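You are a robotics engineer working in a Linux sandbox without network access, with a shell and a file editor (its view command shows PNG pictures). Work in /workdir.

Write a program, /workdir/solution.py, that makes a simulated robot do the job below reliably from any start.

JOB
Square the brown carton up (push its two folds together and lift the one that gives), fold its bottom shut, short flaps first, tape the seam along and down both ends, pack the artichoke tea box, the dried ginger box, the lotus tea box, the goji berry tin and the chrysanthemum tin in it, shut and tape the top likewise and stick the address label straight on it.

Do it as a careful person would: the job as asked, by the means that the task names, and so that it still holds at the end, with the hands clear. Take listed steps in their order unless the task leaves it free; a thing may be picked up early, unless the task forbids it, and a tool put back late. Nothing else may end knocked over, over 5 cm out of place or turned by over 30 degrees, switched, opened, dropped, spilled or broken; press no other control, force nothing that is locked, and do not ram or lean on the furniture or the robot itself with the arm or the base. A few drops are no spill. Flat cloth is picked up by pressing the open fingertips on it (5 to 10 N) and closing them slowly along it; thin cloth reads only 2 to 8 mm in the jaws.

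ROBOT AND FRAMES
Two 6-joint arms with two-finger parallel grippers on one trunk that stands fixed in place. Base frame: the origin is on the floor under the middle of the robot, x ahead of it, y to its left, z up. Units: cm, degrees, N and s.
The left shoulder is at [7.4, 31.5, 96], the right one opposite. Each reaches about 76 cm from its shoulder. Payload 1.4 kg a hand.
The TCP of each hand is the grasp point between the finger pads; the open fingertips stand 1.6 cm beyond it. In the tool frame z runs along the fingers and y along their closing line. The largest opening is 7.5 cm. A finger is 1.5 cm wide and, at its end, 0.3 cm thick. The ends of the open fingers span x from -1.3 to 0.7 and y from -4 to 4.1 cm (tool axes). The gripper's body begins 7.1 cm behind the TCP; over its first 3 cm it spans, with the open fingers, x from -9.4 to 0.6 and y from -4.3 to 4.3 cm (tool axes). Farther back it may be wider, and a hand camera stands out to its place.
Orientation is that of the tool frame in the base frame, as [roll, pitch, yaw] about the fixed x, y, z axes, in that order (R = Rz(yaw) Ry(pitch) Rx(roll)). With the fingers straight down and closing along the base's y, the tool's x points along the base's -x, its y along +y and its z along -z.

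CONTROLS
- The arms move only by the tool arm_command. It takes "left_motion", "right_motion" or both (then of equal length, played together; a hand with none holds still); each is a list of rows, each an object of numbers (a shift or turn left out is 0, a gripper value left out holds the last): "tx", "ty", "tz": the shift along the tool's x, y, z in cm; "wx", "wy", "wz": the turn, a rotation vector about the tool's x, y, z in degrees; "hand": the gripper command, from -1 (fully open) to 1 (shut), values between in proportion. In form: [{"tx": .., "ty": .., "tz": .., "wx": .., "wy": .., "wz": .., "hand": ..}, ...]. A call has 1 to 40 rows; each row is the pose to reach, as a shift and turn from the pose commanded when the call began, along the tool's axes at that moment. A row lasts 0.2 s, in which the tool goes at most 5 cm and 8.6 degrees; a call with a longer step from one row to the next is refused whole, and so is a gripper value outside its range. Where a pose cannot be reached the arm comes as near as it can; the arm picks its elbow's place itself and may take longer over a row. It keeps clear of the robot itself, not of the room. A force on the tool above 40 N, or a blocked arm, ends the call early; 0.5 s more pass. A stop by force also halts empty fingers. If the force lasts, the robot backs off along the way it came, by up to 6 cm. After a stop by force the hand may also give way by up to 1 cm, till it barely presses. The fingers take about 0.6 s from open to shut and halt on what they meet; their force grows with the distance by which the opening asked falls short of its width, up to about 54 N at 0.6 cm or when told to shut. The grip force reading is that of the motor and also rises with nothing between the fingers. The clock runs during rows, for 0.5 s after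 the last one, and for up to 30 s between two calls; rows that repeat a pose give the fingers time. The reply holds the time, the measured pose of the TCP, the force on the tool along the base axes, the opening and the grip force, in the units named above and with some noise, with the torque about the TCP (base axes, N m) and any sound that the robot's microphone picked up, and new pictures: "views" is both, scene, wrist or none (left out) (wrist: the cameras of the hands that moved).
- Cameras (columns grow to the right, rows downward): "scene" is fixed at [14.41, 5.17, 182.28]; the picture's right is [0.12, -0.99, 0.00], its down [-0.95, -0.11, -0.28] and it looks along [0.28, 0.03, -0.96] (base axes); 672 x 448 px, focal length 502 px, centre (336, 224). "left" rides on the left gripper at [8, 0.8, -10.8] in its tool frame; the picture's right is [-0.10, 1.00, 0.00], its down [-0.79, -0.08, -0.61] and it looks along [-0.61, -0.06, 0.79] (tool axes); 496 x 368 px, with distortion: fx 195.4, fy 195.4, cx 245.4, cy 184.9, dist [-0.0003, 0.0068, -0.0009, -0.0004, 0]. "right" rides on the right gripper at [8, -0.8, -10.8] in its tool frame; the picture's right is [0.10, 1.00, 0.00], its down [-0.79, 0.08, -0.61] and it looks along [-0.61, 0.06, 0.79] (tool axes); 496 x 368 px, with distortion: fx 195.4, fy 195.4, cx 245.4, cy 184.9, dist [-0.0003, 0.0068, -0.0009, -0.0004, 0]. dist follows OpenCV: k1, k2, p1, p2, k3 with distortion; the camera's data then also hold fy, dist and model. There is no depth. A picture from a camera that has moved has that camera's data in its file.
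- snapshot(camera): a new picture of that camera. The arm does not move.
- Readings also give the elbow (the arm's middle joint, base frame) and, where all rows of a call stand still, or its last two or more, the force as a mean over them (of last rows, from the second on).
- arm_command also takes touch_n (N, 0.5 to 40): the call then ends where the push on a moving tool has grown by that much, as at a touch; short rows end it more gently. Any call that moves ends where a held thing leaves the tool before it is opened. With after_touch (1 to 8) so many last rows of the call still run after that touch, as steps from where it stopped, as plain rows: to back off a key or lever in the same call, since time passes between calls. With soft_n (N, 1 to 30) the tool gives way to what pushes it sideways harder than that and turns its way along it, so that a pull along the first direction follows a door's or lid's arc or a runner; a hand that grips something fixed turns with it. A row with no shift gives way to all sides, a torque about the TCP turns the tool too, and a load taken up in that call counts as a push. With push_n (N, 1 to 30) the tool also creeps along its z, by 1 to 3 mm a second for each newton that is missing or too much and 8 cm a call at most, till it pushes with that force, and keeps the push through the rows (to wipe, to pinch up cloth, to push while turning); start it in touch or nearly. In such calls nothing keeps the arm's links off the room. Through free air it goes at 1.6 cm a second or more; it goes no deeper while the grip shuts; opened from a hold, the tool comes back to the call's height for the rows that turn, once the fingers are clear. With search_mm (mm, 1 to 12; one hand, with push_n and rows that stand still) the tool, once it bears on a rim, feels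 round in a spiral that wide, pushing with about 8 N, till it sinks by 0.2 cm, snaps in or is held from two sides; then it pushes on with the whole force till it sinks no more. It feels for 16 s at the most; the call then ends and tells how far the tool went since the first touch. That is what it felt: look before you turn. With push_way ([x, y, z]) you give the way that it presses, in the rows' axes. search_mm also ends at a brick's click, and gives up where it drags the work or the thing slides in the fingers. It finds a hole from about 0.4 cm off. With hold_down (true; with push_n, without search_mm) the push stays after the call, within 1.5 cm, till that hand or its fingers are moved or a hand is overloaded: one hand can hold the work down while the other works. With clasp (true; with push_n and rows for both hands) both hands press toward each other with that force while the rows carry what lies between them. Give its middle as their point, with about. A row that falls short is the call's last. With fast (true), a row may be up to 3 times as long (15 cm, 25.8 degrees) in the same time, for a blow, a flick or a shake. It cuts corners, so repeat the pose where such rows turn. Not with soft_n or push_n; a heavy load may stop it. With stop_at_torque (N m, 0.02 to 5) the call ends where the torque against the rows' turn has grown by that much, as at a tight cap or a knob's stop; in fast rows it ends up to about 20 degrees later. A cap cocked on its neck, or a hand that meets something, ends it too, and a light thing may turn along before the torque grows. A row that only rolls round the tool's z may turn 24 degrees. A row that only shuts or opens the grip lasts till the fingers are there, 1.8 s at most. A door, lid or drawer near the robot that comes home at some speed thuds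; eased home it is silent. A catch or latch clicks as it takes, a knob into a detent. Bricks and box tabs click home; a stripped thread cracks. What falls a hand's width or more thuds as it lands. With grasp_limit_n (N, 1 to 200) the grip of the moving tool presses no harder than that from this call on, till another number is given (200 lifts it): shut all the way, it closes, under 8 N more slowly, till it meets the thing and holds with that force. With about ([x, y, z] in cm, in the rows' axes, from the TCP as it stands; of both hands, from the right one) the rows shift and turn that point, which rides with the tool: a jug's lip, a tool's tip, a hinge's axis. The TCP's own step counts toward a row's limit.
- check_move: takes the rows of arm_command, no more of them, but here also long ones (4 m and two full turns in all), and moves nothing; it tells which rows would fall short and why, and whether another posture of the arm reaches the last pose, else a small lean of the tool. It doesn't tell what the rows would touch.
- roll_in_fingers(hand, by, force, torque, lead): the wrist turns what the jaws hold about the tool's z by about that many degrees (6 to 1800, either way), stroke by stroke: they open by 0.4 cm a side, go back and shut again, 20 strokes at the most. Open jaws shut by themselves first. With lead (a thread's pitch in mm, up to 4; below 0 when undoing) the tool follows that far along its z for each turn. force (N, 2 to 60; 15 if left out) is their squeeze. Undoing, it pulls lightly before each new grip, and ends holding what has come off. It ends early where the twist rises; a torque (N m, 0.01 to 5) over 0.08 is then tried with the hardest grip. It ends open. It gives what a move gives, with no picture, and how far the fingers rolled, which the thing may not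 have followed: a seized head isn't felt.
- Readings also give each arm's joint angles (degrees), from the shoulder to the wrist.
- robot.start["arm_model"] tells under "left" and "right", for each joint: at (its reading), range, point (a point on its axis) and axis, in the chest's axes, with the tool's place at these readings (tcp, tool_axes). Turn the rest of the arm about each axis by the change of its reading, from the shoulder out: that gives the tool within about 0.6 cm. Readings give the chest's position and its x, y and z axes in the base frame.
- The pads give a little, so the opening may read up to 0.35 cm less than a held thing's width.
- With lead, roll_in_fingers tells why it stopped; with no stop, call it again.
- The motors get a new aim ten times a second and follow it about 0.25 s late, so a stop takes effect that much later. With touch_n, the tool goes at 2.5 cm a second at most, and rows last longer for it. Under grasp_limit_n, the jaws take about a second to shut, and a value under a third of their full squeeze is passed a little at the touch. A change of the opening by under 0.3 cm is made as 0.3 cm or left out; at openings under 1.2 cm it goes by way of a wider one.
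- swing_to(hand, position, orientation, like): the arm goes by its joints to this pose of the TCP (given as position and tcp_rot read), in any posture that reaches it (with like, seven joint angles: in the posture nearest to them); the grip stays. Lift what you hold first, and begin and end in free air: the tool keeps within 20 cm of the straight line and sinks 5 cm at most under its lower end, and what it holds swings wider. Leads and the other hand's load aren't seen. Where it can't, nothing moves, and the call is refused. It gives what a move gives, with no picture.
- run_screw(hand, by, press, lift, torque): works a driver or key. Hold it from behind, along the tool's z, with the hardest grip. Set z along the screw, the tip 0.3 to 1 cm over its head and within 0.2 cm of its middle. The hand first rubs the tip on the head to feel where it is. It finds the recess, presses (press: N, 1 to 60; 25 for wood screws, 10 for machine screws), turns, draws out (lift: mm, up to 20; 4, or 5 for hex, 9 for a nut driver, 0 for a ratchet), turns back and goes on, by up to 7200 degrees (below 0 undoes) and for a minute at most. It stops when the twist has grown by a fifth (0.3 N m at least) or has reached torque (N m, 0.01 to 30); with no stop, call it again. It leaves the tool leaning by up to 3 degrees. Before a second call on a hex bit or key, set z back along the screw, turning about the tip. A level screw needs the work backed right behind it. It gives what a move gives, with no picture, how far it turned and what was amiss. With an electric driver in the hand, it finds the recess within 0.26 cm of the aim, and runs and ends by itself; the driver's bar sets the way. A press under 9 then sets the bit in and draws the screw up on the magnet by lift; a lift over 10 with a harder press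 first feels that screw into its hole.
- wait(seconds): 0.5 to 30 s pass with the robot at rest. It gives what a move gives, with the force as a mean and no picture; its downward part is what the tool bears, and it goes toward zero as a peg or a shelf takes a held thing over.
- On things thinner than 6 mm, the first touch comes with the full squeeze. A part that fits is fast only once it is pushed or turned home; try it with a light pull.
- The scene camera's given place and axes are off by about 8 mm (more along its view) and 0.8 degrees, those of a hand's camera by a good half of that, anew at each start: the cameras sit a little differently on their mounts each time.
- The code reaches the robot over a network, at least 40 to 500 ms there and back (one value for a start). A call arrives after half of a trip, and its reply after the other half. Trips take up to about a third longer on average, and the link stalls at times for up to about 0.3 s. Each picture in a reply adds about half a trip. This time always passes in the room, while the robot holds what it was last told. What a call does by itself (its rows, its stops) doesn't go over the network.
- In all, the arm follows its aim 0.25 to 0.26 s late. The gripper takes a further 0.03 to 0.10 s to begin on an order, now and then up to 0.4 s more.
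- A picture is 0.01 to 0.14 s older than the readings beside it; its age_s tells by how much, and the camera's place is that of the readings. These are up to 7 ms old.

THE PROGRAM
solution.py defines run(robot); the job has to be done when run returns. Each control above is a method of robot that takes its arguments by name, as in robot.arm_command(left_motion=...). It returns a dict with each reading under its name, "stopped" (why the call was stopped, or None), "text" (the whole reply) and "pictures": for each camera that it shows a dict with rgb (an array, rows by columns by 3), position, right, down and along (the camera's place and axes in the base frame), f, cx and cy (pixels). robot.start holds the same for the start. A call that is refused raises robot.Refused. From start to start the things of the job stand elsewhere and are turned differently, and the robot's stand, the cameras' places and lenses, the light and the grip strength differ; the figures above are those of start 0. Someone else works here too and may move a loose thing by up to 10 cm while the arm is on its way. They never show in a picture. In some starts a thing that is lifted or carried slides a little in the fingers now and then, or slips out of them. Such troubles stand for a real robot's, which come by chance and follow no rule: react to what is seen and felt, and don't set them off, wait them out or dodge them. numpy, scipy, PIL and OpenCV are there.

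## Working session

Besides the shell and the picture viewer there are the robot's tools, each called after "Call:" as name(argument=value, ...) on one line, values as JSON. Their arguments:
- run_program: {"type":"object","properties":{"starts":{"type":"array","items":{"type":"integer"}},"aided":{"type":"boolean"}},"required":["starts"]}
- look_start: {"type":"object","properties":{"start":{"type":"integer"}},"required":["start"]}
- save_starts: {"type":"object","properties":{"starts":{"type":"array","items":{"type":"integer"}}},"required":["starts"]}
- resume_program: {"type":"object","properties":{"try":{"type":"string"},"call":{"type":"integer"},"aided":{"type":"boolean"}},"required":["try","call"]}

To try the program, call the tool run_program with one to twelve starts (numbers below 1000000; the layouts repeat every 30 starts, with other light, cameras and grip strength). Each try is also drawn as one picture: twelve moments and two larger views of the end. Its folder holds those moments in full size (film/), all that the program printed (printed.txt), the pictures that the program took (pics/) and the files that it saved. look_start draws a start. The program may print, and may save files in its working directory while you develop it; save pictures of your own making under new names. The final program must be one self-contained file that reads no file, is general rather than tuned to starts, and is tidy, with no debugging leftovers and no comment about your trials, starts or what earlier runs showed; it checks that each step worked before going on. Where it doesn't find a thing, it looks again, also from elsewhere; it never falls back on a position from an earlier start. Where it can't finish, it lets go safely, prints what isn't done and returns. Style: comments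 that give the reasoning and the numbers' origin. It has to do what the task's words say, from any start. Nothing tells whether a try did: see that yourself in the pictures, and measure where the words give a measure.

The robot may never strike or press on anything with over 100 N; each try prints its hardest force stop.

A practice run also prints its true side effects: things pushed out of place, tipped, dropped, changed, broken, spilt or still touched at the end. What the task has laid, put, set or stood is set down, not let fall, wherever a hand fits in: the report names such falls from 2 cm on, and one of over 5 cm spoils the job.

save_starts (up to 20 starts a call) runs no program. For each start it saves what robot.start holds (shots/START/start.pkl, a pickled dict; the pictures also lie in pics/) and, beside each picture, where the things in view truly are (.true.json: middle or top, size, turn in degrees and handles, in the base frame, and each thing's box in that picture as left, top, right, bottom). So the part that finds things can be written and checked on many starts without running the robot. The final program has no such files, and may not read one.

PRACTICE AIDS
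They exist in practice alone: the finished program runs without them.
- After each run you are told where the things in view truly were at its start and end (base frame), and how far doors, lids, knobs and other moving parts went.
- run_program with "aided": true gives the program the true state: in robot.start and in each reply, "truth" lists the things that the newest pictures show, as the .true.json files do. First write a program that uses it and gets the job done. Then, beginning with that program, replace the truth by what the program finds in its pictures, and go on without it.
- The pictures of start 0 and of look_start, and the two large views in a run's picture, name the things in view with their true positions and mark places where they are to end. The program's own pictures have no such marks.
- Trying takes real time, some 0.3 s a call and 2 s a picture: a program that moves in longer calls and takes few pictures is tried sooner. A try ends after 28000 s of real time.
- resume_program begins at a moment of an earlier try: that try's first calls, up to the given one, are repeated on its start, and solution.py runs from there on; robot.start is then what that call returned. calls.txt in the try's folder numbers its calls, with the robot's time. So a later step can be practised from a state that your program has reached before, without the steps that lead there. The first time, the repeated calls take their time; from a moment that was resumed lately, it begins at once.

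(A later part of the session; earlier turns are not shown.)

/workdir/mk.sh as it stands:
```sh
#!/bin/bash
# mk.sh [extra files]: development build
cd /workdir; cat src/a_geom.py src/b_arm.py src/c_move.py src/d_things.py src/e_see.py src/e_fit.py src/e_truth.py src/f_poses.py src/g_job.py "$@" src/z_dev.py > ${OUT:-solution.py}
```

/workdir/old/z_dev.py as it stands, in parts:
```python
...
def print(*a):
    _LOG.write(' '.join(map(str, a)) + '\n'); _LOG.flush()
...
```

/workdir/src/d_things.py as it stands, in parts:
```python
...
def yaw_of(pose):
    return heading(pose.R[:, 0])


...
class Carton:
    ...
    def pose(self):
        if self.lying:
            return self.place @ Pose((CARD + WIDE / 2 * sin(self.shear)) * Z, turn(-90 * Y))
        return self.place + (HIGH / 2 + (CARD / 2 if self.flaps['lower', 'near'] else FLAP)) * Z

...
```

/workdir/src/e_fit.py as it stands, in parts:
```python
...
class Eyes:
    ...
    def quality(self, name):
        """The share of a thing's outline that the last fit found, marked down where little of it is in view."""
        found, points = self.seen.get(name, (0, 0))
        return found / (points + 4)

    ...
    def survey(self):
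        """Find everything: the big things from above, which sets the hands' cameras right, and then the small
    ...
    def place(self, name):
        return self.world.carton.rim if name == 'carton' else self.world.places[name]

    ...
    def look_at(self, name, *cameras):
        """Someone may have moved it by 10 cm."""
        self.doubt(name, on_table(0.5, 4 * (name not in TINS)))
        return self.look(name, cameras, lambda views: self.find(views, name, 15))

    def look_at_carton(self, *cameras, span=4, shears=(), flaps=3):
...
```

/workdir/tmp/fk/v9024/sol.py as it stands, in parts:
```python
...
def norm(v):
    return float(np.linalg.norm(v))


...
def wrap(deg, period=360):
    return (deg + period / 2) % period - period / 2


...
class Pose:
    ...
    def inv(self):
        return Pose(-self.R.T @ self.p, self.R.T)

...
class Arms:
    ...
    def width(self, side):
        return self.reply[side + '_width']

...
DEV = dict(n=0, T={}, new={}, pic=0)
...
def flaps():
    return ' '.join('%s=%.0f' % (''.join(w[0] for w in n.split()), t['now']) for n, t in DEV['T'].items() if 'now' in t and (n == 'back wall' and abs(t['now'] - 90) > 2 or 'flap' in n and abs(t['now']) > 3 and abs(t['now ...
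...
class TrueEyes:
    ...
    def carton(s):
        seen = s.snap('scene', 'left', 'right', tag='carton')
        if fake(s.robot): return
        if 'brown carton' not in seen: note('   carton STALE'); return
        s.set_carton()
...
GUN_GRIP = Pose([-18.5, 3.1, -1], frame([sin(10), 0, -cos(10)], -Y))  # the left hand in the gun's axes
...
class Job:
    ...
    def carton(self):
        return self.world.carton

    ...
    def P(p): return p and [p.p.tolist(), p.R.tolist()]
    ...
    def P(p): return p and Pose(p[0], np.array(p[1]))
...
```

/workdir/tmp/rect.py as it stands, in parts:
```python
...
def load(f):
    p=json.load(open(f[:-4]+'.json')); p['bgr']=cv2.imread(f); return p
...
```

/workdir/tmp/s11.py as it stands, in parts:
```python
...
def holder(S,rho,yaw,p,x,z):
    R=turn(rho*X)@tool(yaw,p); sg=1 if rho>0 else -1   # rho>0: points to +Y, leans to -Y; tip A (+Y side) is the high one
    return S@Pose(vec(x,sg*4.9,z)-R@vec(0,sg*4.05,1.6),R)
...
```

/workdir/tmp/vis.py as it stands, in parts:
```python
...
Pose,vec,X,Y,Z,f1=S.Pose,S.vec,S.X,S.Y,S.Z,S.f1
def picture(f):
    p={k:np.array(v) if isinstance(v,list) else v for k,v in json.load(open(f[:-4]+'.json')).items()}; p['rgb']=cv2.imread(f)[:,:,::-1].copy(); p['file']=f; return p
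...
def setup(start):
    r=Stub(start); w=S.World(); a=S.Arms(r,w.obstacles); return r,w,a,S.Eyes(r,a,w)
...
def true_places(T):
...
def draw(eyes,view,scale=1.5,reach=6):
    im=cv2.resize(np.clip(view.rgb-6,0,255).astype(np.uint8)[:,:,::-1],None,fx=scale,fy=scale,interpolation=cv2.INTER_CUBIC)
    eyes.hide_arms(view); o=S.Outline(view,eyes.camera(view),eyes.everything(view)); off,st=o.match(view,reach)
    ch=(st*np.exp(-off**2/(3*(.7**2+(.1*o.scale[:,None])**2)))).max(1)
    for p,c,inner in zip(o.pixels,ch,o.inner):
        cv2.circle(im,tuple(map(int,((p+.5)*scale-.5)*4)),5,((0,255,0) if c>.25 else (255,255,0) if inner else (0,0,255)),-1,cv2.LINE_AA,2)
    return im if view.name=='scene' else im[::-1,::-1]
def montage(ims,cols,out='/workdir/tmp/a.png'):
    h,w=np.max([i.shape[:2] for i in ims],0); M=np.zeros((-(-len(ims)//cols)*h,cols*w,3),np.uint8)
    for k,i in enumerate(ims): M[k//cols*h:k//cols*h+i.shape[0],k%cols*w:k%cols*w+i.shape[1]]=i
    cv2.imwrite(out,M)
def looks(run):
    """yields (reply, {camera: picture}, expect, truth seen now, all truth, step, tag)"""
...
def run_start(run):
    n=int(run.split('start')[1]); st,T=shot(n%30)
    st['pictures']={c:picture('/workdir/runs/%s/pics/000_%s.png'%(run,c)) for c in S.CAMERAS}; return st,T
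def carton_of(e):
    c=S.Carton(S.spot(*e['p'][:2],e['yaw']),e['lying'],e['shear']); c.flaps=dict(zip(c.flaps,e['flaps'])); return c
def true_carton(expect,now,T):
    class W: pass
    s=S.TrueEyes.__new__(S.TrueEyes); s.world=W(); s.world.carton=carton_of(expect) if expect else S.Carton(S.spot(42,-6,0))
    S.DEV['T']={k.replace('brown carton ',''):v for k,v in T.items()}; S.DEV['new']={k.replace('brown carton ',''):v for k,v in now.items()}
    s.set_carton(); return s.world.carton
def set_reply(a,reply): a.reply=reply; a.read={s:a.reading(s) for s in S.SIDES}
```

```bash
cd /workdir; cat > tmp/v9.py <<'E'
exec(open('/workdir/tmp/vis.py').read())
ims=[]; pick=[int(x) for x in os.environ.get('P','').split(',') if x]
for n in sys.argv[1:]:
    st,_=run_start(n); r,w,a,e=setup(st); first=True; print('==',n); gunhome=None
    for k,(reply,pics,expect,now,T,step,tag) in enumerate(looks(n)):
        set_reply(a,reply); r.pics={c:picture(f) for c,f in pics.items()}
        if first: e.survey(); first=False; P=true_places(T); off=np.median([w.places[k].p-P[k].p for k in P],0)*[1,1,0]; gunhome=w.places['tape gun']; continue
        if tag=='gun':
            t=time.time(); ok=e.look_at('tape gun',*pics); g=true_places(T)['tape gun']; print(k,'gun',ok,f1(w.places['tape gun'].p-g.p),'%.1f'%S.wrap(S.yaw_of(w.places['tape gun'])-S.yaw_of(g)),'q%.2f'%e.quality('tape gun'),'%.1fs'%(time.time()-t)); continue
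        if tag!='carton' or 'brown carton' not in now: continue
        held=1.8<a.width('left')<2.8 and step==4
        if held: w.holder['tape gun']='left'; w.places['tape gun']=S.GUN_GRIP.inv()
        elif w.holder: w.holder={}; w.places['tape gun']=gunhome
        try: tc=true_carton(expect,now,T)
        except S.Trouble as x: print(k,x); continue
        w.carton=carton_of(expect); p0=w.carton.place
        t=time.time(); ok=e.look_at_carton(*pics,shears=(2,90) if step==1 else (),flaps=8 if step>=3 else 3); c=w.carton
        def d(p): return f1([*(p.p-tc.place.p)[:2],S.wrap(S.yaw_of(p)-S.yaw_of(tc.place))])
        print(k,'s%d'%step,'ok' if ok else 'NO','q%.2f/%d'%(e.quality('carton'),e.seen.get('carton',(0,0))[1]),'2nd%d'%S.DEV['second'],'prior',d(p0),'->',d(c.place),'sh%.0f'%(c.shear-tc.shear),'fl',[round(c.flaps['upper',x]-tc.flaps['upper',x]) for x in S.OUT],
              'L',f1(a.pose('left').p-a.read['left'].p),'R',f1(a.pose('right').p-a.read['right'].p),'%.1fs'%(time.time()-t),flush=True)
        if k in pick: ims+=[draw(e,v,1)[:448,:672] for v in e.views]
    print('fault',f1(a.fault['left']),f1(a.fault['right']))
if ims: montage(ims,3)
E
(python3 tmp/v9.py 026_start0 027_start17 > tmp/o1.txt 2>&1 & python3 tmp/v9.py 026_start21 027_start7 > tmp/o2.txt 2>&1; wait); cat tmp/o1.txt tmp/o2.txt
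```

```text
== 026_start0
1 s1 ok q0.76/411 2nd2 prior (0.0 0.0 0.0) -> (0.4 -0.3 0.1) sh0 fl [0, 0, 0, 1] L (0.1 0.1 0.4) R (0.2 -0.5 0.2) 2.3s
2 s1 ok q0.78/426 2nd1 prior (-0.8 0.1 4.8) -> (0.4 -0.2 -0.3) sh-0 fl [0, -1, 0, 0] L (0.2 0.3 0.3) R (0.2 -0.2 0.3) 2.3s
3 s1 ok q0.70/433 2nd2 prior (0.0 0.0 0.0) -> (0.4 -0.1 -0.1) sh0 fl [2, 0, 3, -2] L (0.2 0.4 0.4) R (0.2 -0.1 0.3) 2.3s
4 s1 ok q0.74/324 2nd2 prior (0.9 0.2 1.3) -> (0.3 0.1 -0.8) sh-0 fl [3, 1, -1, 1] L (0.3 -0.1 0.3) R (0.1 -0.0 0.3) 2.3s
5 s2 ok q0.71/314 2nd1 prior (0.0 0.0 0.0) -> (0.3 -0.1 -0.2) sh0 fl [0, -1, -2, 0] L (0.3 -0.1 0.3) R (0.4 -0.1 -0.2) 1.8s
6 s2 ok q0.66/402 2nd2 prior (0.2 -0.2 -1.3) -> (0.3 -0.1 0.9) sh-0 fl [-1, 1, 1, 1] L (0.2 -0.1 0.3) R (0.0 -0.4 0.2) 1.8s
7 s3 ok q0.75/396 2nd1 prior (0.0 0.0 0.0) -> (0.3 0.0 0.2) sh-0 fl [0, 1, 0, -2] L (0.1 0.6 0.6) R (-0.0 -0.3 0.1) 1.7s
8 s3 ok q0.81/374 2nd2 prior (0.1 -0.0 -1.0) -> (0.1 -0.1 -0.3) sh0 fl [-1, -1, 0, -2] L (-0.0 0.2 0.4) R (-0.1 -0.3 0.2) 1.7s
9 s3 ok q0.66/336 2nd1 prior (0.0 0.0 0.0) -> (-0.4 0.3 3.5) sh-3 fl [4, -1, -2, -1] L (-0.0 0.4 0.3) R (-0.1 -0.3 -0.0) 1.8s
14 s3 ok q0.91/240 2nd1 prior (0.1 -0.6 -1.0) -> (0.3 -0.2 -0.1) sh0 fl [0, -1, 0, 1] L (-0.1 0.2 0.1) R (0.1 -0.1 0.5) 1.6s
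15 gun True (0.5 -0.2 0.0) 0.6 q0.95 1.6s
16 s4 ok q0.87/164 2nd2 prior (0.0 0.0 0.0) -> (0.4 -0.2 -0.0) sh2 fl [-1, 0, 2, -4] L (-0.1 -0.3 1.2) R (0.2 -0.1 0.5) 1.4s
25 s4 ok q0.63/249 2nd2 prior (-1.1 -0.8 3.0) -> (0.1 -0.2 -0.2) sh1 fl [-3, -6, 3, -4] L (0.8 0.0 0.5) R (0.2 -0.5 0.3) 1.7s
26 s5 ok q0.73/338 2nd1 prior (0.0 0.0 0.0) -> (0.2 -0.2 0.2) sh-1 fl [7, -4, 2, -5] L (0.1 0.4 0.6) R (0.2 -0.6 -0.1) 1.7s
fault (-0.5 0.2 -1.2 0.0 -2.4 -2.4) (-0.8 -0.4 0.5 0.3 -0.9 -2.0)
== 027_start17
1 s1 ok q0.71/433 2nd2 prior (0.0 0.0 0.0) -> (0.1 0.2 -0.1) sh-0 fl [-3, 0, 1, 0] L (-0.0 1.4 -1.5) R (-0.2 -0.0 0.4) 2.4s
2 s1 ok q0.75/397 2nd1 prior (-0.7 0.0 -2.0) -> (-0.0 0.1 -0.7) sh-1 fl [-3, 0, 1, 1] L (0.1 1.2 -1.7) R (0.1 0.0 0.4) 2.4s
3 s1 ok q0.72/415 2nd1 prior (0.0 0.0 0.0) -> (-0.0 0.1 -0.6) sh-1 fl [-3, 0, 0, 1] L (0.1 1.2 -1.8) R (0.1 -0.0 0.4) 2.5s
4 s1 ok q0.74/414 2nd1 prior (-0.1 -0.1 -0.0) -> (-0.0 0.2 -0.8) sh-1 fl [-3, 0, 0, 1] L (0.1 1.2 -1.9) R (0.1 0.0 0.3) 2.4s
5 s1 ok q0.69/383 2nd1 prior (0.0 0.0 0.0) -> (-0.1 0.3 -0.8) sh-0 fl [2, 2, 2, 1] L (-0.0 0.9 -1.4) R (0.0 0.2 0.3) 2.3s
6 s1 ok q0.73/322 2nd1 prior (0.7 0.9 5.6) -> (0.0 0.4 -0.1) sh0 fl [2, -1, -1, -1] L (0.2 0.0 -0.4) R (-0.1 0.2 0.5) 2.3s
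7 s2 ok q0.73/301 2nd2 prior (0.0 0.0 0.0) -> (0.1 0.3 -0.2) sh0 fl [1, 0, -2, -2] L (0.2 -0.1 -0.3) R (0.1 -0.1 -0.6) 1.9s
8 s2 ok q0.69/396 2nd2 prior (1.6 -0.1 -1.3) -> (0.1 0.1 0.3) sh-1 fl [-1, 1, 1, 1] L (0.2 -0.1 -0.1) R (-0.4 -0.3 -0.3) 1.8s
9 s3 ok q0.61/325 2nd1 prior (0.0 0.0 0.0) -> (0.3 0.4 -0.9) sh0 fl [-1, 5, 0, -6] L (0.7 0.9 -1.8) R (-0.3 0.5 0.2) 1.6s
fault (-2.2 3.1 -1.6 2.9 -2.4 -0.8) (-0.7 0.4 -0.7 1.4 -1.7 2.5)
== 026_start21
1 s1 ok q0.77/433 2nd1 prior (0.0 0.0 0.0) -> (0.4 -0.1 -0.7) sh-0 fl [0, -1, -1, 1] L (0.4 0.0 0.1) R (0.3 -0.1 0.2) 2.4s
2 s1 ok q0.74/421 2nd1 prior (-0.5 0.3 -1.4) -> (0.4 -0.1 -0.6) sh-0 fl [1, -1, -1, 1] L (0.5 0.1 0.1) R (0.4 -0.0 0.2) 2.2s
3 s1 ok q0.74/417 2nd1 prior (0.0 0.0 0.0) -> (0.4 -0.1 -0.7) sh-0 fl [2, -1, -1, 2] L (0.5 0.1 0.2) R (0.3 0.1 0.3) 2.2s
4 s1 ok q0.74/418 2nd2 prior (-0.5 0.3 -1.4) -> (0.3 -0.1 -1.0) sh-0 fl [1, -1, 0, 2] L (0.4 -0.0 0.2) R (0.4 -0.1 0.3) 2.2s
5 s1 ok q0.74/438 2nd1 prior (0.0 0.0 0.0) -> (0.3 -0.1 -1.2) sh-0 fl [2, -1, -1, 2] L (0.5 -0.0 0.2) R (0.3 0.0 0.3) 2.2s
6 s1 ok q0.74/416 2nd1 prior (-0.2 0.2 -0.4) -> (0.4 -0.1 -0.4) sh-0 fl [2, -2, 0, 2] L (0.4 -0.1 0.2) R (0.3 -0.0 0.3) 2.2s
7 s1 ok q0.73/422 2nd2 prior (0.0 0.0 0.0) -> (0.5 0.0 -0.3) sh0 fl [8, 0, 2, 1] L (0.5 0.2 0.2) R (0.5 0.0 0.4) 2.4s
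8 s1 ok q0.74/361 2nd1 prior (0.7 1.3 -0.1) -> (0.3 0.2 -0.9) sh0 fl [2, 0, 1, 1] L (0.3 0.2 0.3) R (0.2 0.2 0.4) 2.3s
9 s2 ok q0.74/336 2nd2 prior (0.0 0.0 0.0) -> (0.3 0.3 -0.8) sh0 fl [3, 0, -2, 1] L (0.3 0.2 0.3) R (0.0 0.0 -0.2) 1.9s
10 s2 ok q0.72/425 2nd1 prior (0.2 -0.9 0.3) -> (0.3 0.1 -0.0) sh0 fl [-2, 1, 1, 0] L (0.3 0.2 0.3) R (-0.2 -0.1 0.1) 1.8s
11 s3 ok q0.73/435 2nd2 prior (0.0 0.0 0.0) -> (0.1 0.1 0.1) sh-0 fl [-1, -1, 1, 0] L (0.2 0.2 0.3) R (-0.2 -0.0 0.1) 1.8s
12 s3 ok q0.73/401 2nd2 prior (0.1 0.0 0.0) -> (0.2 0.2 0.1) sh-0 fl [-1, -1, 0, 0] L (0.0 0.1 0.3) R (-0.4 0.2 0.1) 1.8s
13 s3 ok q0.71/343 2nd2 prior (0.0 0.0 0.0) -> (0.2 0.1 -0.3) sh0 fl [0, 0, 1, 0] L (0.0 0.4 0.3) R (-0.4 0.1 0.1) 1.9s
18 s3 ok q0.86/262 2nd1 prior (0.1 -0.8 -1.0) -> (0.2 0.1 -0.8) sh0 fl [0, 0, -1, 2] L (-0.1 0.2 0.3) R (-0.1 0.3 0.6) 1.8s
19 gun True (0.5 0.1 0.0) -0.1 q0.93 1.5s
20 s4 ok q0.77/193 2nd1 prior (0.0 0.0 0.0) -> (0.5 0.1 -1.0) sh1 fl [-1, 0, -1, 1] L (0.1 -0.1 0.2) R (0.2 0.3 0.6) 1.8s
29 s4 ok q0.64/303 2nd1 prior (-0.4 -0.2 1.0) -> (0.3 -0.2 -0.5) sh0 fl [-1, -6, -5, 2] L (0.9 0.2 0.4) R (-0.2 -0.1 0.2) 1.8s
30 s5 ok q0.72/417 2nd1 prior (0.0 0.0 0.0) -> (0.4 -0.1 -0.2) sh-0 fl [5, -2, 1, -8] L (0.4 0.5 0.5) R (0.1 -0.2 -0.2) 1.7s
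fault (-0.7 0.5 -1.4 0.1 -1.7 -1.2) (-0.6 0.0 0.1 -0.0 -0.1 2.4)
== 027_start7
1 s1 ok q0.70/417 2nd2 prior (0.0 0.0 0.0) -> (-0.7 -0.5 -0.5) sh-0 fl [2, -2, -1, 1] L (-0.6 0.5 0.3) R (-0.7 -0.5 0.6) 2.4s
2 s1 ok q0.71/402 2nd2 prior (0.2 0.3 1.0) -> (-0.7 -0.3 -0.7) sh-0 fl [2, -2, -1, 2] L (-0.8 0.4 0.4) R (-0.7 -0.7 0.5) 2.4s
3 s1 ok q0.73/403 2nd2 prior (0.0 0.0 0.0) -> (-0.7 -0.4 -0.7) sh-0 fl [2, -1, -1, 1] L (-0.7 0.5 0.4) R (-0.7 -0.7 0.4) 2.4s
4 s1 ok q0.72/405 2nd2 prior (0.2 0.3 1.0) -> (-0.7 -0.4 -0.6) sh-0 fl [2, -2, -1, 1] L (-0.7 0.5 0.4) R (-0.6 -0.8 0.4) 2.5s
5 s1 ok q0.72/401 2nd2 prior (0.0 0.0 0.0) -> (-0.6 -0.4 -0.6) sh-0 fl [2, -2, -1, 1] L (-0.7 0.5 0.5) R (-0.7 -0.7 0.4) 2.3s
6 s1 ok q0.72/402 2nd2 prior (0.2 0.3 1.0) -> (-0.6 -0.4 -0.5) sh-0 fl [2, -2, -1, 0] L (-0.7 0.4 0.5) R (-0.6 -0.8 0.4) 2.5s
7 s1 ok q0.73/407 2nd2 prior (0.0 0.0 0.0) -> (-0.7 -0.5 -0.5) sh-0 fl [2, -2, -1, 0] L (-0.7 0.5 0.4) R (-0.7 -0.8 0.4) 1.8s
8 s1 ok q0.72/404 2nd2 prior (0.3 0.4 1.0) -> (-0.6 -0.4 -0.1) sh-0 fl [2, -2, -1, 1] L (-0.7 0.5 0.4) R (-0.6 -0.9 0.4) 1.6s
9 s1 ok q0.70/381 2nd1 prior (0.0 0.0 0.0) -> (-0.5 -0.1 0.1) sh0 fl [4, 0, 1, 0] L (-0.8 0.5 0.3) R (-0.7 -0.1 0.1) 2.3s
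10 s1 ok q0.68/395 2nd1 prior (0.1 0.1 -1.0) -> (-0.5 -0.1 0.0) sh-0 fl [5, 0, 1, -1] L (-0.8 0.6 0.3) R (-0.7 -0.2 0.1) 2.3s
11 s1 ok q0.72/392 2nd1 prior (0.0 0.0 0.0) -> (-0.5 -0.1 -0.0) sh-0 fl [5, 0, 1, -1] L (-0.8 0.6 0.3) R (-0.7 -0.2 0.2) 2.3s
12 s1 ok q0.75/330 2nd2 prior (2.2 1.9 8.6) -> (-0.6 0.2 -0.6) sh0 fl [2, 1, 0, -1] L (-1.0 -0.2 0.1) R (-0.9 -0.4 0.3) 2.2s
13 s2 ok q0.71/302 2nd2 prior (0.0 0.0 0.0) -> (-0.6 0.1 -0.4) sh0 fl [4, 0, -2, 0] L (-0.9 -0.1 0.1) R (0.2 -0.6 -0.6) 1.8s
14 s2 ok q0.64/359 2nd2 prior (0.6 1.0 -4.7) -> (-0.5 0.0 0.5) sh-0 fl [-1, 2, 0, 0] L (-1.0 -0.1 0.1) R (-0.7 -0.9 -0.1) 1.7s
15 s3 ok q0.70/253 2nd1 prior (0.0 0.0 0.0) -> (-0.4 -0.0 -0.8) sh0 fl [-3, 2, 3, 1] L (-0.5 1.3 -0.8) R (-0.5 0.4 0.1) 1.8s
17 s3 ok q0.76/323 2nd2 prior (-0.4 -0.8 -2.0) -> (-0.5 0.0 0.1) sh-1 fl [-2, 0, 1, -1] L (-1.0 0.7 -0.4) R (-0.4 0.4 0.0) 1.7s
19 s3 ok q0.74/368 2nd1 prior (-0.3 0.1 -1.0) -> (-0.7 0.0 -0.1) sh0 fl [-1, 1, 1, 0] L (-0.8 0.8 -0.1) R (-0.6 -0.8 -0.3) 1.6s
20 s3 ok q0.71/344 2nd1 prior (0.0 0.0 0.0) -> (-0.7 -0.0 -0.6) sh0 fl [0, 0, 0, -1] L (-0.8 1.1 -0.4) R (-0.6 -0.9 -0.5) 1.6s
fault (-1.1 0.7 -1.0 4.4 -1.3 -0.8) (-0.9 -0.4 0.0 3.1 -2.1 -4.3)
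```

```bash
cd /workdir; cat tmp/fake.py; cat fk.sh mk.sh lg.sh tmp/res.py
```

```text
"""offline stand-in: python tmp/fake.py STARTS [-v]: kinematics + clearance only"""
import sys,pickle,json,os,glob,importlib.util,numpy as np,re
d='/workdir/tmp/fk/%d'%os.getpid(); os.makedirs(d,exist_ok=True); os.chdir(d)
sp=importlib.util.spec_from_file_location('sol','/workdir/solution.py'); S=importlib.util.module_from_spec(sp); sp.loader.exec_module(S)
from scipy.spatial.transform import Rotation
S.STIFFNESS=S.STIFFNESS*1e4
class Refused(Exception): pass
def truth(n):
    L=lambda k:{t['name']:t for f in sorted(glob.glob('/workdir/shots/%d/pics/000_*.true.json'%k)) for t in json.load(open(f))['things']}
    T,N=L(n),L(29); sh=np.round((np.array(T['lotus tea box']['centre'])-N['lotus tea box']['centre'])/5)*5 if n not in(2,24) else np.array([-5*(n==2),0,0])
    for k in('red tape gun','brown carton',*S.GOODS):
        if k not in T: T[k]=dict(N[k],centre=(N[k]['centre']+sh).tolist())
    T['back wall']=dict(name='back wall',now=178)
    return [t for k,t in T.items() if not k.startswith('brown carton ')]
class Fake:
    Refused=Refused; FAKE=1
    def __init__(s,n):
        s.start=pickle.load(open('/workdir/shots/%d/start.pkl'%n,'rb')); s.start['truth']=truth(n)
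        s.K={h:S.Chain(s.start,h) for h in S.SIDES}; s.T={h:s.K[h].pose(np.array(s.start[h+'_joint angles'])[S.JOINTS]) for h in S.SIDES}; s.w={h:7.5 for h in S.SIDES}; s.t=0
        s.T={h:S.Pose(s.start[h+'_position'],Rotation.from_euler('xyz',s.start[h+'_tcp_rot'],degrees=True).as_matrix()) for h in S.SIDES}
    def reply(s,text='',stopped=None):
        r=dict(s.start,text=text,stopped=stopped,clock=s.t)
        for h in S.SIDES:
            T=s.T[h]; r[h+'_position']=T.p.tolist(); r[h+'_tcp_rot']=Rotation.from_matrix(T.R).as_euler('xyz',degrees=True).tolist(); r[h+'_joint angles']=np.insert(s.K[h].solve([T])[0],2,0).tolist(); r[h+'_width']=s.w[h]
        return r
    def snapshot(s,camera): s.t+=.2; return s.reply()
    def wait(s,seconds): s.t+=seconds; return s.reply()
    def swing_to(s,**k): return s.reply()
    def arm_command(s,left_motion=None,right_motion=None,**kw):
        M={h:m for h,m in(('left',left_motion),('right',right_motion)) if m}; n=len(next(iter(M.values()))); W={}; B={}; w=s.job.world
        f=sys._getframe(); names=[]
        while f: names.append((f.f_code.co_name,f.f_lineno,f.f_locals)); f=f.f_back
        top=[x for x in names if x[2].get('self') is s.job][0]; travel=any(x[0]=='travel' for x in names)
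        for h in S.SIDES:
            P=[s.T[h]@S.Pose([r['tx'],r['ty'],r['tz']],S.turn([r['wx'],r['wy'],r['wz']])) for r in M[h]] if h in M else [s.T[h]]*n
            for a,b in zip([s.T[h]]+P,P):
                dd,an=a.gap(b)
                if dd>5 or an>8.6: raise Refused('long row %s %.1f %.1f'%(h,dd,an))
            s.T[h]=P[-1]
            if h in M and 'hand' in M[h][-1]:
                s.w[h]=(1-M[h][-1]['hand'])*3.75
                if s.w[h]==0 and not travel: s.w[h]={'stand_up':.3,'roll':.3,'take_gun':2.2,'put_in':top[2].get('width'),'take_label':.02}.get(top[0],0)
            Q=s.K[h].solve(P); B[h]=s.K[h].body(Q,np.vstack([S.hand_balls(s.w[h]),s.job.arms.held[h]]))
            if h not in M: continue
            m=np.minimum(Q-s.K[h].low,s.K[h].high-Q).min(0); W['%s j%d'%(h[0],m.argmin()+1)]=(m.min(),4)
            near=[p for p in [w.gun,w.label,*w.goods.values()] if p and not travel and top[0] in('put_in','take_gun','put_gun_back','take_label') and S.norm(p.p-s.T[h].p)<(22 if p is w.gun and 'gun' in top[0] else 11 if p is w.label else 9 if p is top[2].get('self').world.goods.get(top[2].get('name')) else 0)]
            for b in w.room(without=near): W['%s %s'%(h[0],'x'.join('%.0f'%v for v in b.half*2))]=min(W.get('%s %s'%(h[0],'x'.join('%.0f'%v for v in b.half*2)),(99,0)),(b.gap(B[h][:,4:]).min(),.5))
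            if w.corner:
                W[h[0]+' table']=(w.table().gap(B[h][:,4:]).min(),1 if travel else -1.6)
                if travel: W[h[0]+' carton']=(min(b.gap(B[h][:,4:]).min() for b in w.carton.plates().values()),1)
        W['arms']=(S.gap_between(B['left'],B['right']).min(),3)
        s.t+=.2*n+.8; bad=' '.join('%s=%.1f'%(k,v) for k,(v,lim) in W.items() if v<lim)
        return s.reply('CLEAR %s:%d%s '%(top[0],top[1],'T'*travel)+bad if bad else '')
if __name__=='__main__':
    for n in eval('[%s]'%sys.argv[1]) if ':' not in sys.argv[1] else range(*map(int,sys.argv[1].split(':'))):
        f=Fake(n); S._LOG.seek(0); S._LOG.truncate(); S.DEV.update(n=0,T={})
        try: S.run(f)
        finally:
            L=open('log.txt').read().split('\n'); worst={}
            if '-v' in sys.argv: print('\n'.join(l for l in L if re.search('CLEAR|place|==|route|grasp|TROUBLE',l)))
            for a in L:
                m=re.search(r'CLEAR (\w+):\d+(T?) (.*)',a)
                for k,v in re.findall(r'([a-z]+ ?[\w]*)=(-?[\d.]+)',m[3]) if m else []: key=m[1][:11]+m[2]+':'+k.replace(' ','.'); worst[key]=min(worst.get(key,99),float(v))
            print(n,'t%.0f'%f.t,'E',*[l.split('ease ')[1] for l in L if l.startswith('place')],'G',*[l.split('ease ')[1] for l in L if l.startswith('grasp')],*['%s=%.1f'%k for k in worst.items()],flush=True)
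#!/bin/bash
cd /workdir; (python3 tmp/fake.py $1 -v > tmp/f1.txt 2>&1 &  python3 tmp/fake.py $2 -v > tmp/f2.txt 2>&1; wait); cat tmp/f1.txt tmp/f2.txt | grep -E "^[0-9]+ t|Error|Trouble|line " | sed 's/fold_long_f/FL/g; s/put_in/PI/g; s/put_gun_bac/PG/g; s/push_folds/PF/g; s/ [A-Za-z]*:arms=[2-9][.0-9]*//g; s/ PI:l.\(10x10x6\|8x5x4\)=0[.0-9]*//g' | cut -c1-${3:-250}
#!/bin/bash
# mk.sh [extra files]: development build
cd /workdir; cat src/a_geom.py src/b_arm.py src/c_move.py src/d_things.py src/e_see.py src/e_fit.py src/e_truth.py src/f_poses.py src/g_job.py "$@" src/z_dev.py > ${OUT:-solution.py}
#!/bin/bash
# lg.sh run from-regex to-regex [width]
sed -n "/$2/,/${3:-ZZZZ}/p" runs/$1/log.txt | grep -v 'moved (-\?0.[0-2] -\?0.[0-2] -\?0.[0-9])' | sed 's/ hand out of reach, approached as far as the arm can: row [0-9]*//; s/ C([^)]*)//; s/ t90//; s/ z86.6//; s/\([ (-]\)0\./\1./g; s/-\.0/0/g; s/ w\(1\.[01]\|\.27\|3.16\|2.18\)[0-9]*//g' | cut -c1-${4:-170}
"""res.py RUN:STEP ... -> tmp/r.py with the states; prints the calls to resume from"""
import sys,json
R=[]
for a in sys.argv[1:]:
    run,step=a.split(':'); d=[d for d in map(json.loads,open('/workdir/runs/%s/dat.jsonl'%run)) if d.get('step')==int(step)][-1]
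    R.append(d); print(run,d['name'],'call',d['state']['n'])
open('/workdir/tmp/r.py','w').write('\nRESUME = json.loads(%r)\n'%json.dumps(R))
```

```bash
cd /workdir; sed -n '/== 3/,$p' runs/027_start21/log.txt | cut -c1-220 | head -50; ls runs/027_start21/pics | tail -12; ls runs/027_start21
```

```text
== 3 folding the bottom shut: call 50, clock 73, cpu 2.4
54  see (44.3 3.7 -41.0) moved (0.0 0.0 0.0) z86.6 t90 bbf=-7 bw=96
56 pinched |l(-0.1 0.0 0.2) w0.24 C(38.2 9.0 86.6) y-39 t90 bbf=-7 bw=93
57 rolled right |l(-0.2 0.0 -0.1) w0.24 C(38.2 9.2 86.6) y-40 t90 bbf=-7 rbf=39
65  see (43.9 4.1 -40.0) moved (-0.5 0.1 1.0) z86.6 t90 bbf=-7 rbf=17
67 pinched |l(-0.2 0.0 0.2) w0.24 C(38.2 9.2 86.6) y-39 t90 bbf=-7 rbf=17
68 rolled left |l(0.0 -0.1 0.4) w0.24 C(38.4 8.9 86.6) y-39 t90 lbf=39 bbf=-7 rbf=17
76  see (44.2 3.8 -40.0) moved (0.4 -0.1 0.0) z86.6 t90 lbf=17 bbf=-7 rbf=17
78 short45 |l(-0.4 -0.0 -0.2) |r(-0.0 -0.1 -0.1) C(38.3 8.8 86.6) y-39 t90 lbf=43 bbf=-7 bw=93 rbf=41 (3.8 4.0)
79 short85 |l(-0.4 -0.2 -0.4) |r(0.1 0.2 0.5) C(38.3 8.8 86.6) y-39 t90 lbf=88 bbf=-7 bw=93 rbf=78 (3.3 4.5)
80 short126 |l(-0.4 -0.3 0.2) |r(-0.1 -0.1 0.3) C(38.3 8.8 86.6) y-39 t90 lbf=120 bbf=-7 bw=93 rbf=126 (3.7 4.8)
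85  see (44.0 3.7 -39.0) moved (-0.1 -0.2 1.0) z86.6 t90 lbf=62 bbf=-7 bw=93 rbf=65
88 pinched |l(0.0 -0.1 1.5) |r(0.2 0.1 0.2) w0.24 C(38.6 9.4 86.6) y-40 t90 bbf=-7 rbf=79
89 rolled near |l(0.6 -0.1 1.1) |r(-0.1 0.3 0.4) w0.24 C(38.3 9.8 87.1) y-38 t92 fbf=56 lbf=92 bbf=-7 rbf=86
91 unrolled |l(0.6 -0.0 1.0) |r(0.7 -1.3 -2.1) w3.16 C(38.6 9.3 86.6) y-35 t90 fbf=26 bbf=-10 bw=93 rbf=85
93 near90 |l(0.6 -0.0 1.0) |r(-0.8 -3.4 -3.9) w3.16 C(38.5 9.3 86.6) y-35 t90 fbf=26 bbf=-10 bw=93 rbf=85 6.5
97 near held |l(1.7 0.3 3.1) |r(0.0 -0.1 -0.1) w3.94 C(37.3 10.6 86.6) y-35 t90 fbf=29 lbf=88 bbf=-10 bw=93 ftf=4 rbf=79
TROUBLE the far flap is not between the fingers
098_left.json
098_left.png
099_right.json
099_right.png
105_scene.json
105_scene.png
107_scene.json
107_scene.png
114_scene.json
114_scene.png
117_scene.json
117_scene.png
calls.txt
dat.jsonl
film
film.png
log.txt
pics
printed.txt
solution.py
```

```bash
cd /workdir; cat > tmp/mv.py <<'E'
import json,glob,numpy as np,sys
for f in sorted(glob.glob('runs/%s*/dat.jsonl'%(sys.argv[1] if sys.argv[1:] else ''))):
    T={}; out=[]
    for l in open(f):
        try: d=json.loads(l)
        except: continue
        r=d.get('r') or {}
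        for t in r.get('truth',[]) if isinstance(r,dict) else []:
            if 'centre' not in t or 'carton' in t['name']: continue
            o=T.get(t['name']); T[t['name']]=t
            if o and np.linalg.norm(np.subtract(o['centre'],t['centre']))>1.5 and not('gun' in t['name'] and max(o['centre'][2],t['centre'][2])>78): out.append('%s@%s %s'%(t['name'][:8],d.get('n'),np.subtract(t['centre'],o['centre']).round(1)))
    if out: print(f[5:-10],out[:4])
E
python3 tmp/mv.py | cut -c1-250; grep -h "see " runs/02[567]*/log.txt | awk '{gsub(/[()]/,""); if ($7*$7+$8*$8>9) print}' | head; python3 -c "
import json
print([t['name'] for t in json.load(open('shots/0/pics/000_scene.true.json'))['things']])"
```

```text
010_start179 ['address @11 [-2.6  0.4  0.4]', 'address @13 [-2.9 -0.1 -0.6]', 'address @15 [-5.6 -0.3 -0.7]', 'address @18 [ 3.2 12.5  3.2]']
011_start179 ['chrysant@22 [0.6 1.6 0. ]', 'chrysant@41 [ 0.5 -1.8  0. ]']
025_start18 ['red tape@100 [-1.2  2.5  0. ]']
025_start29 ['red tape@89 [-1.8  3.2  0. ]']
025_start7 ['address @131 [ 0.8 -2.8  0. ]', 'label fe@144 [ 0.7 -2.6  0. ]', 'address @153 [ 2.1 -7.1  0. ]']
026_start18 ['red tape@89 [-1.6  2.   0. ]']
026_start29 ['red tape@89 [-1.   1.6  0. ]']
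4  see 46.2 -3.9 11.0 moved 4.2 2.1 11.0 z74.2 t0 bw=178
4  see 42.0 -10.5 2.0 moved -0.0 -4.5 2.0 z74.2 t0 bw=178
66  see 33.2 -11.4 -6.0 moved -11.8 -5.7 5.3 z74.2 t0 bw=178
98  see 33.7 -8.4 -10.0 moved -12.1 -2.6 -0.1 z74.2 t0 bw=178
160  see 33.8 -7.3 -9.0 moved -11.6 -1.1 -0.6 z74.2 t0 bw=178
4  see 49.1 -8.4 5.0 moved 7.1 -2.4 5.0 z74.2 t0 bw=178
145  see 47.6 -1.5 -26.0 moved 8.0 -3.4 14.0 z86.6 t90 rbf=116 bbf=-23 bw=87 lbf=82 fbf=37
4  see 37.2 -3.4 6.0 moved -4.8 2.6 6.0 z74.2 t0 bw=178
14  see 32.4 -3.2 -1.0 moved 2.0 4.0 4.1 z74.2 t0 bw=178
26  see 31.4 -3.2 -1.0 moved 1.0 3.9 4.1 z74.2 t0 bw=178
['brown carton', 'artichoke tea box', 'brown carton inside', 'dried ginger box', 'lotus tea box', 'goji berry tin', 'chrysanthemum tin', 'address label', 'brown carton right bottom flap', 'brown carton back bottom flap', 'label feeder', 'red tape gun', 'brown carton back wall']
```

```bash
cd /workdir; python3 - <<'E'
import json,glob
D=[json.loads(l) for l in open('runs/026_start21/dat.jsonl')]
fs=[f for f in sorted(glob.glob('runs/026_start21/pics/*.png')) if '/000_' not in f]
P=[d for d in D if 'pic' in d]
print([(f.split('/')[-1][:-4],d['tag']) for f,d in zip(fs,P)][-26:])
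E
cat tmp/mo.py | head -20
```

```text
[('122_right', 'carton'), ('124_scene', 'gun'), ('125_left', 'gun'), ('131_scene', 'carton'), ('132_left', 'carton'), ('133_right', 'carton'), ('139_scene', 'film'), ('144_scene', 'film'), ('147_scene', 'film'), ('149_scene', 'film'), ('151_scene', 'film'), ('154_scene', 'film'), ('156_scene', 'film'), ('158_scene', 'film'), ('159_left', 'tail'), ('160_right', 'tail'), ('169_scene', 'carton'), ('170_left', 'carton'), ('171_right', 'carton'), ('173_scene', 'carton'), ('174_left', 'carton'), ('175_right', 'carton'), ('186_scene', 'carton'), ('187_left', 'carton'), ('188_right', 'carton'), ('189_scene', 'film')]
import cv2, numpy as np, sys, os
# usage: mo.py out cols scale files...
out,cols,sc=sys.argv[1],int(sys.argv[2]),float(sys.argv[3])
ims=[]
for f in sys.argv[4:]:
    im=cv2.imread(f); 
    ims.append((im,os.path.basename(f)[:-4]))
h=int(max(i.shape[0] for i,_ in ims)*sc); w=int(max(i.shape[1] for i,_ in ims)*sc)
rows=(len(ims)+cols-1)//cols
M=np.zeros((rows*h,cols*w,3),np.uint8)
for k,(im,n) in enumerate(ims):
    im=cv2.resize(im,None,fx=sc,fy=sc,interpolation=cv2.INTER_AREA if sc<1 else cv2.INTER_CUBIC)[:h,:w]
    cv2.putText(im,n,(3,13),0,0.45,(0,255,255),1,cv2.LINE_AA)
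    M[k//cols*h:k//cols*h+im.shape[0],k%cols*w:k%cols*w+im.shape[1]]=im
cv2.imwrite(out,M)
```

```bash
cd /workdir/runs/026_start21/pics; python3 /workdir/tmp/mo.py /workdir/tmp/a.png 3 1 131_scene.png 132_left.png 133_right.png 158_scene.png 159_left.png 160_right.png 169_scene.png 170_left.png 171_right.png; sed -n '/== 4/,$p' ../log.txt | cut -c1-200 | tail -22
```

```text
131 tape |l(0.1 -0.2 -0.0) w2.19 |r(0.1 0.0 0.0) C(36.7 10.7 86.6) y-40 t90  (-0.0 -10.5 1.5)
   >> 133  heard: rip, rip, rip, rip
133 tape |l(-0.0 0.5 -0.1) w2.19 |r(0.1 0.0 0.0) C(36.7 10.7 86.6) y-40 t90  (0.1 3.0 1.4)
   >> 136  heard: rip, rip
136 tape |l(0.1 -0.1 0.7) w2.19 |r(-0.1 -0.1 0.0) C(36.7 10.7 86.6) y-40 t90  (0.3 13.9 1.8)
138 tape |l(0.1 -0.4 0.4) w2.19 |r(-0.1 -0.1 0.0) C(36.7 10.7 86.6) y-40 t90  (-0.1 12.2 -0.6)
140 tape |l(0.2 -0.6 0.4) w2.19 |r(-0.1 -0.1 0.0) C(36.7 10.7 86.6) y-40 t90  (0.0 12.3 -5.1)
   >> 144  heard: snap
144 torn |l(0.1 0.2 0.4) w2.19 |r(-0.1 -0.1 0.0) C(36.7 10.7 86.6) y-40 t90  (0.3 15.1 9.0)
153  see (42.6 5.8 -40.0) moved (0.2 0.4 -1.0) z86.6 t90 
== 5 laying it on its side: call 153, clock 230, cpu 5.3
place (48.2 0.0 -14.9) ease 2.1
157  see (42.6 5.8 -40.0) moved (0.0 0.0 0.0) z86.6 t90 
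158 clasp |l(0.1 0.1 0.3) w6.48 |r(-0.4 0.3 0.3) w6.48 C(38.0 10.8 86.7) y-45 t90 
159 lay1 |l(0.1 0.0 -0.1) w6.48 |r(-0.4 0.4 -0.1) w6.48 C(38.2 10.7 87.1) y-47 t90 
160 lay2 |l(0.4 0.2 0.0) w6.51 |r(-0.6 1.0 0.2) w6.48 C(37.5 7.5 90.8) y-31 t100 
161 lay3 |l(0.2 -0.3 0.2) w6.48 |r(-0.2 1.0 0.6) w6.48 C(37.4 2.7 89.1) y-10 t93 
162 lay4 |l(0.3 -0.2 1.3) w6.51 |r(-0.2 0.9 1.2) w6.48 C(37.7 2.6 88.1) y-10 t90 
163 lay5 |l(0.7 -0.3 2.6) w6.48 |r(-0.1 0.8 1.3) w6.53 C(40.7 1.7 87.6) y-10 t91 
164 lay6 |l(1.1 -1.0 4.5) w6.48 |r(0.9 0.8 1.5) w6.53 C(43.6 0.4 86.6) y-7 t92 
165 lay7 |l(1.2 -0.9 6.7) w6.48 |r(0.9 1.3 3.6) w6.53 C(45.7 -0.1 86.8) y-7 t92 
TROUBLE carton tilt 90
```

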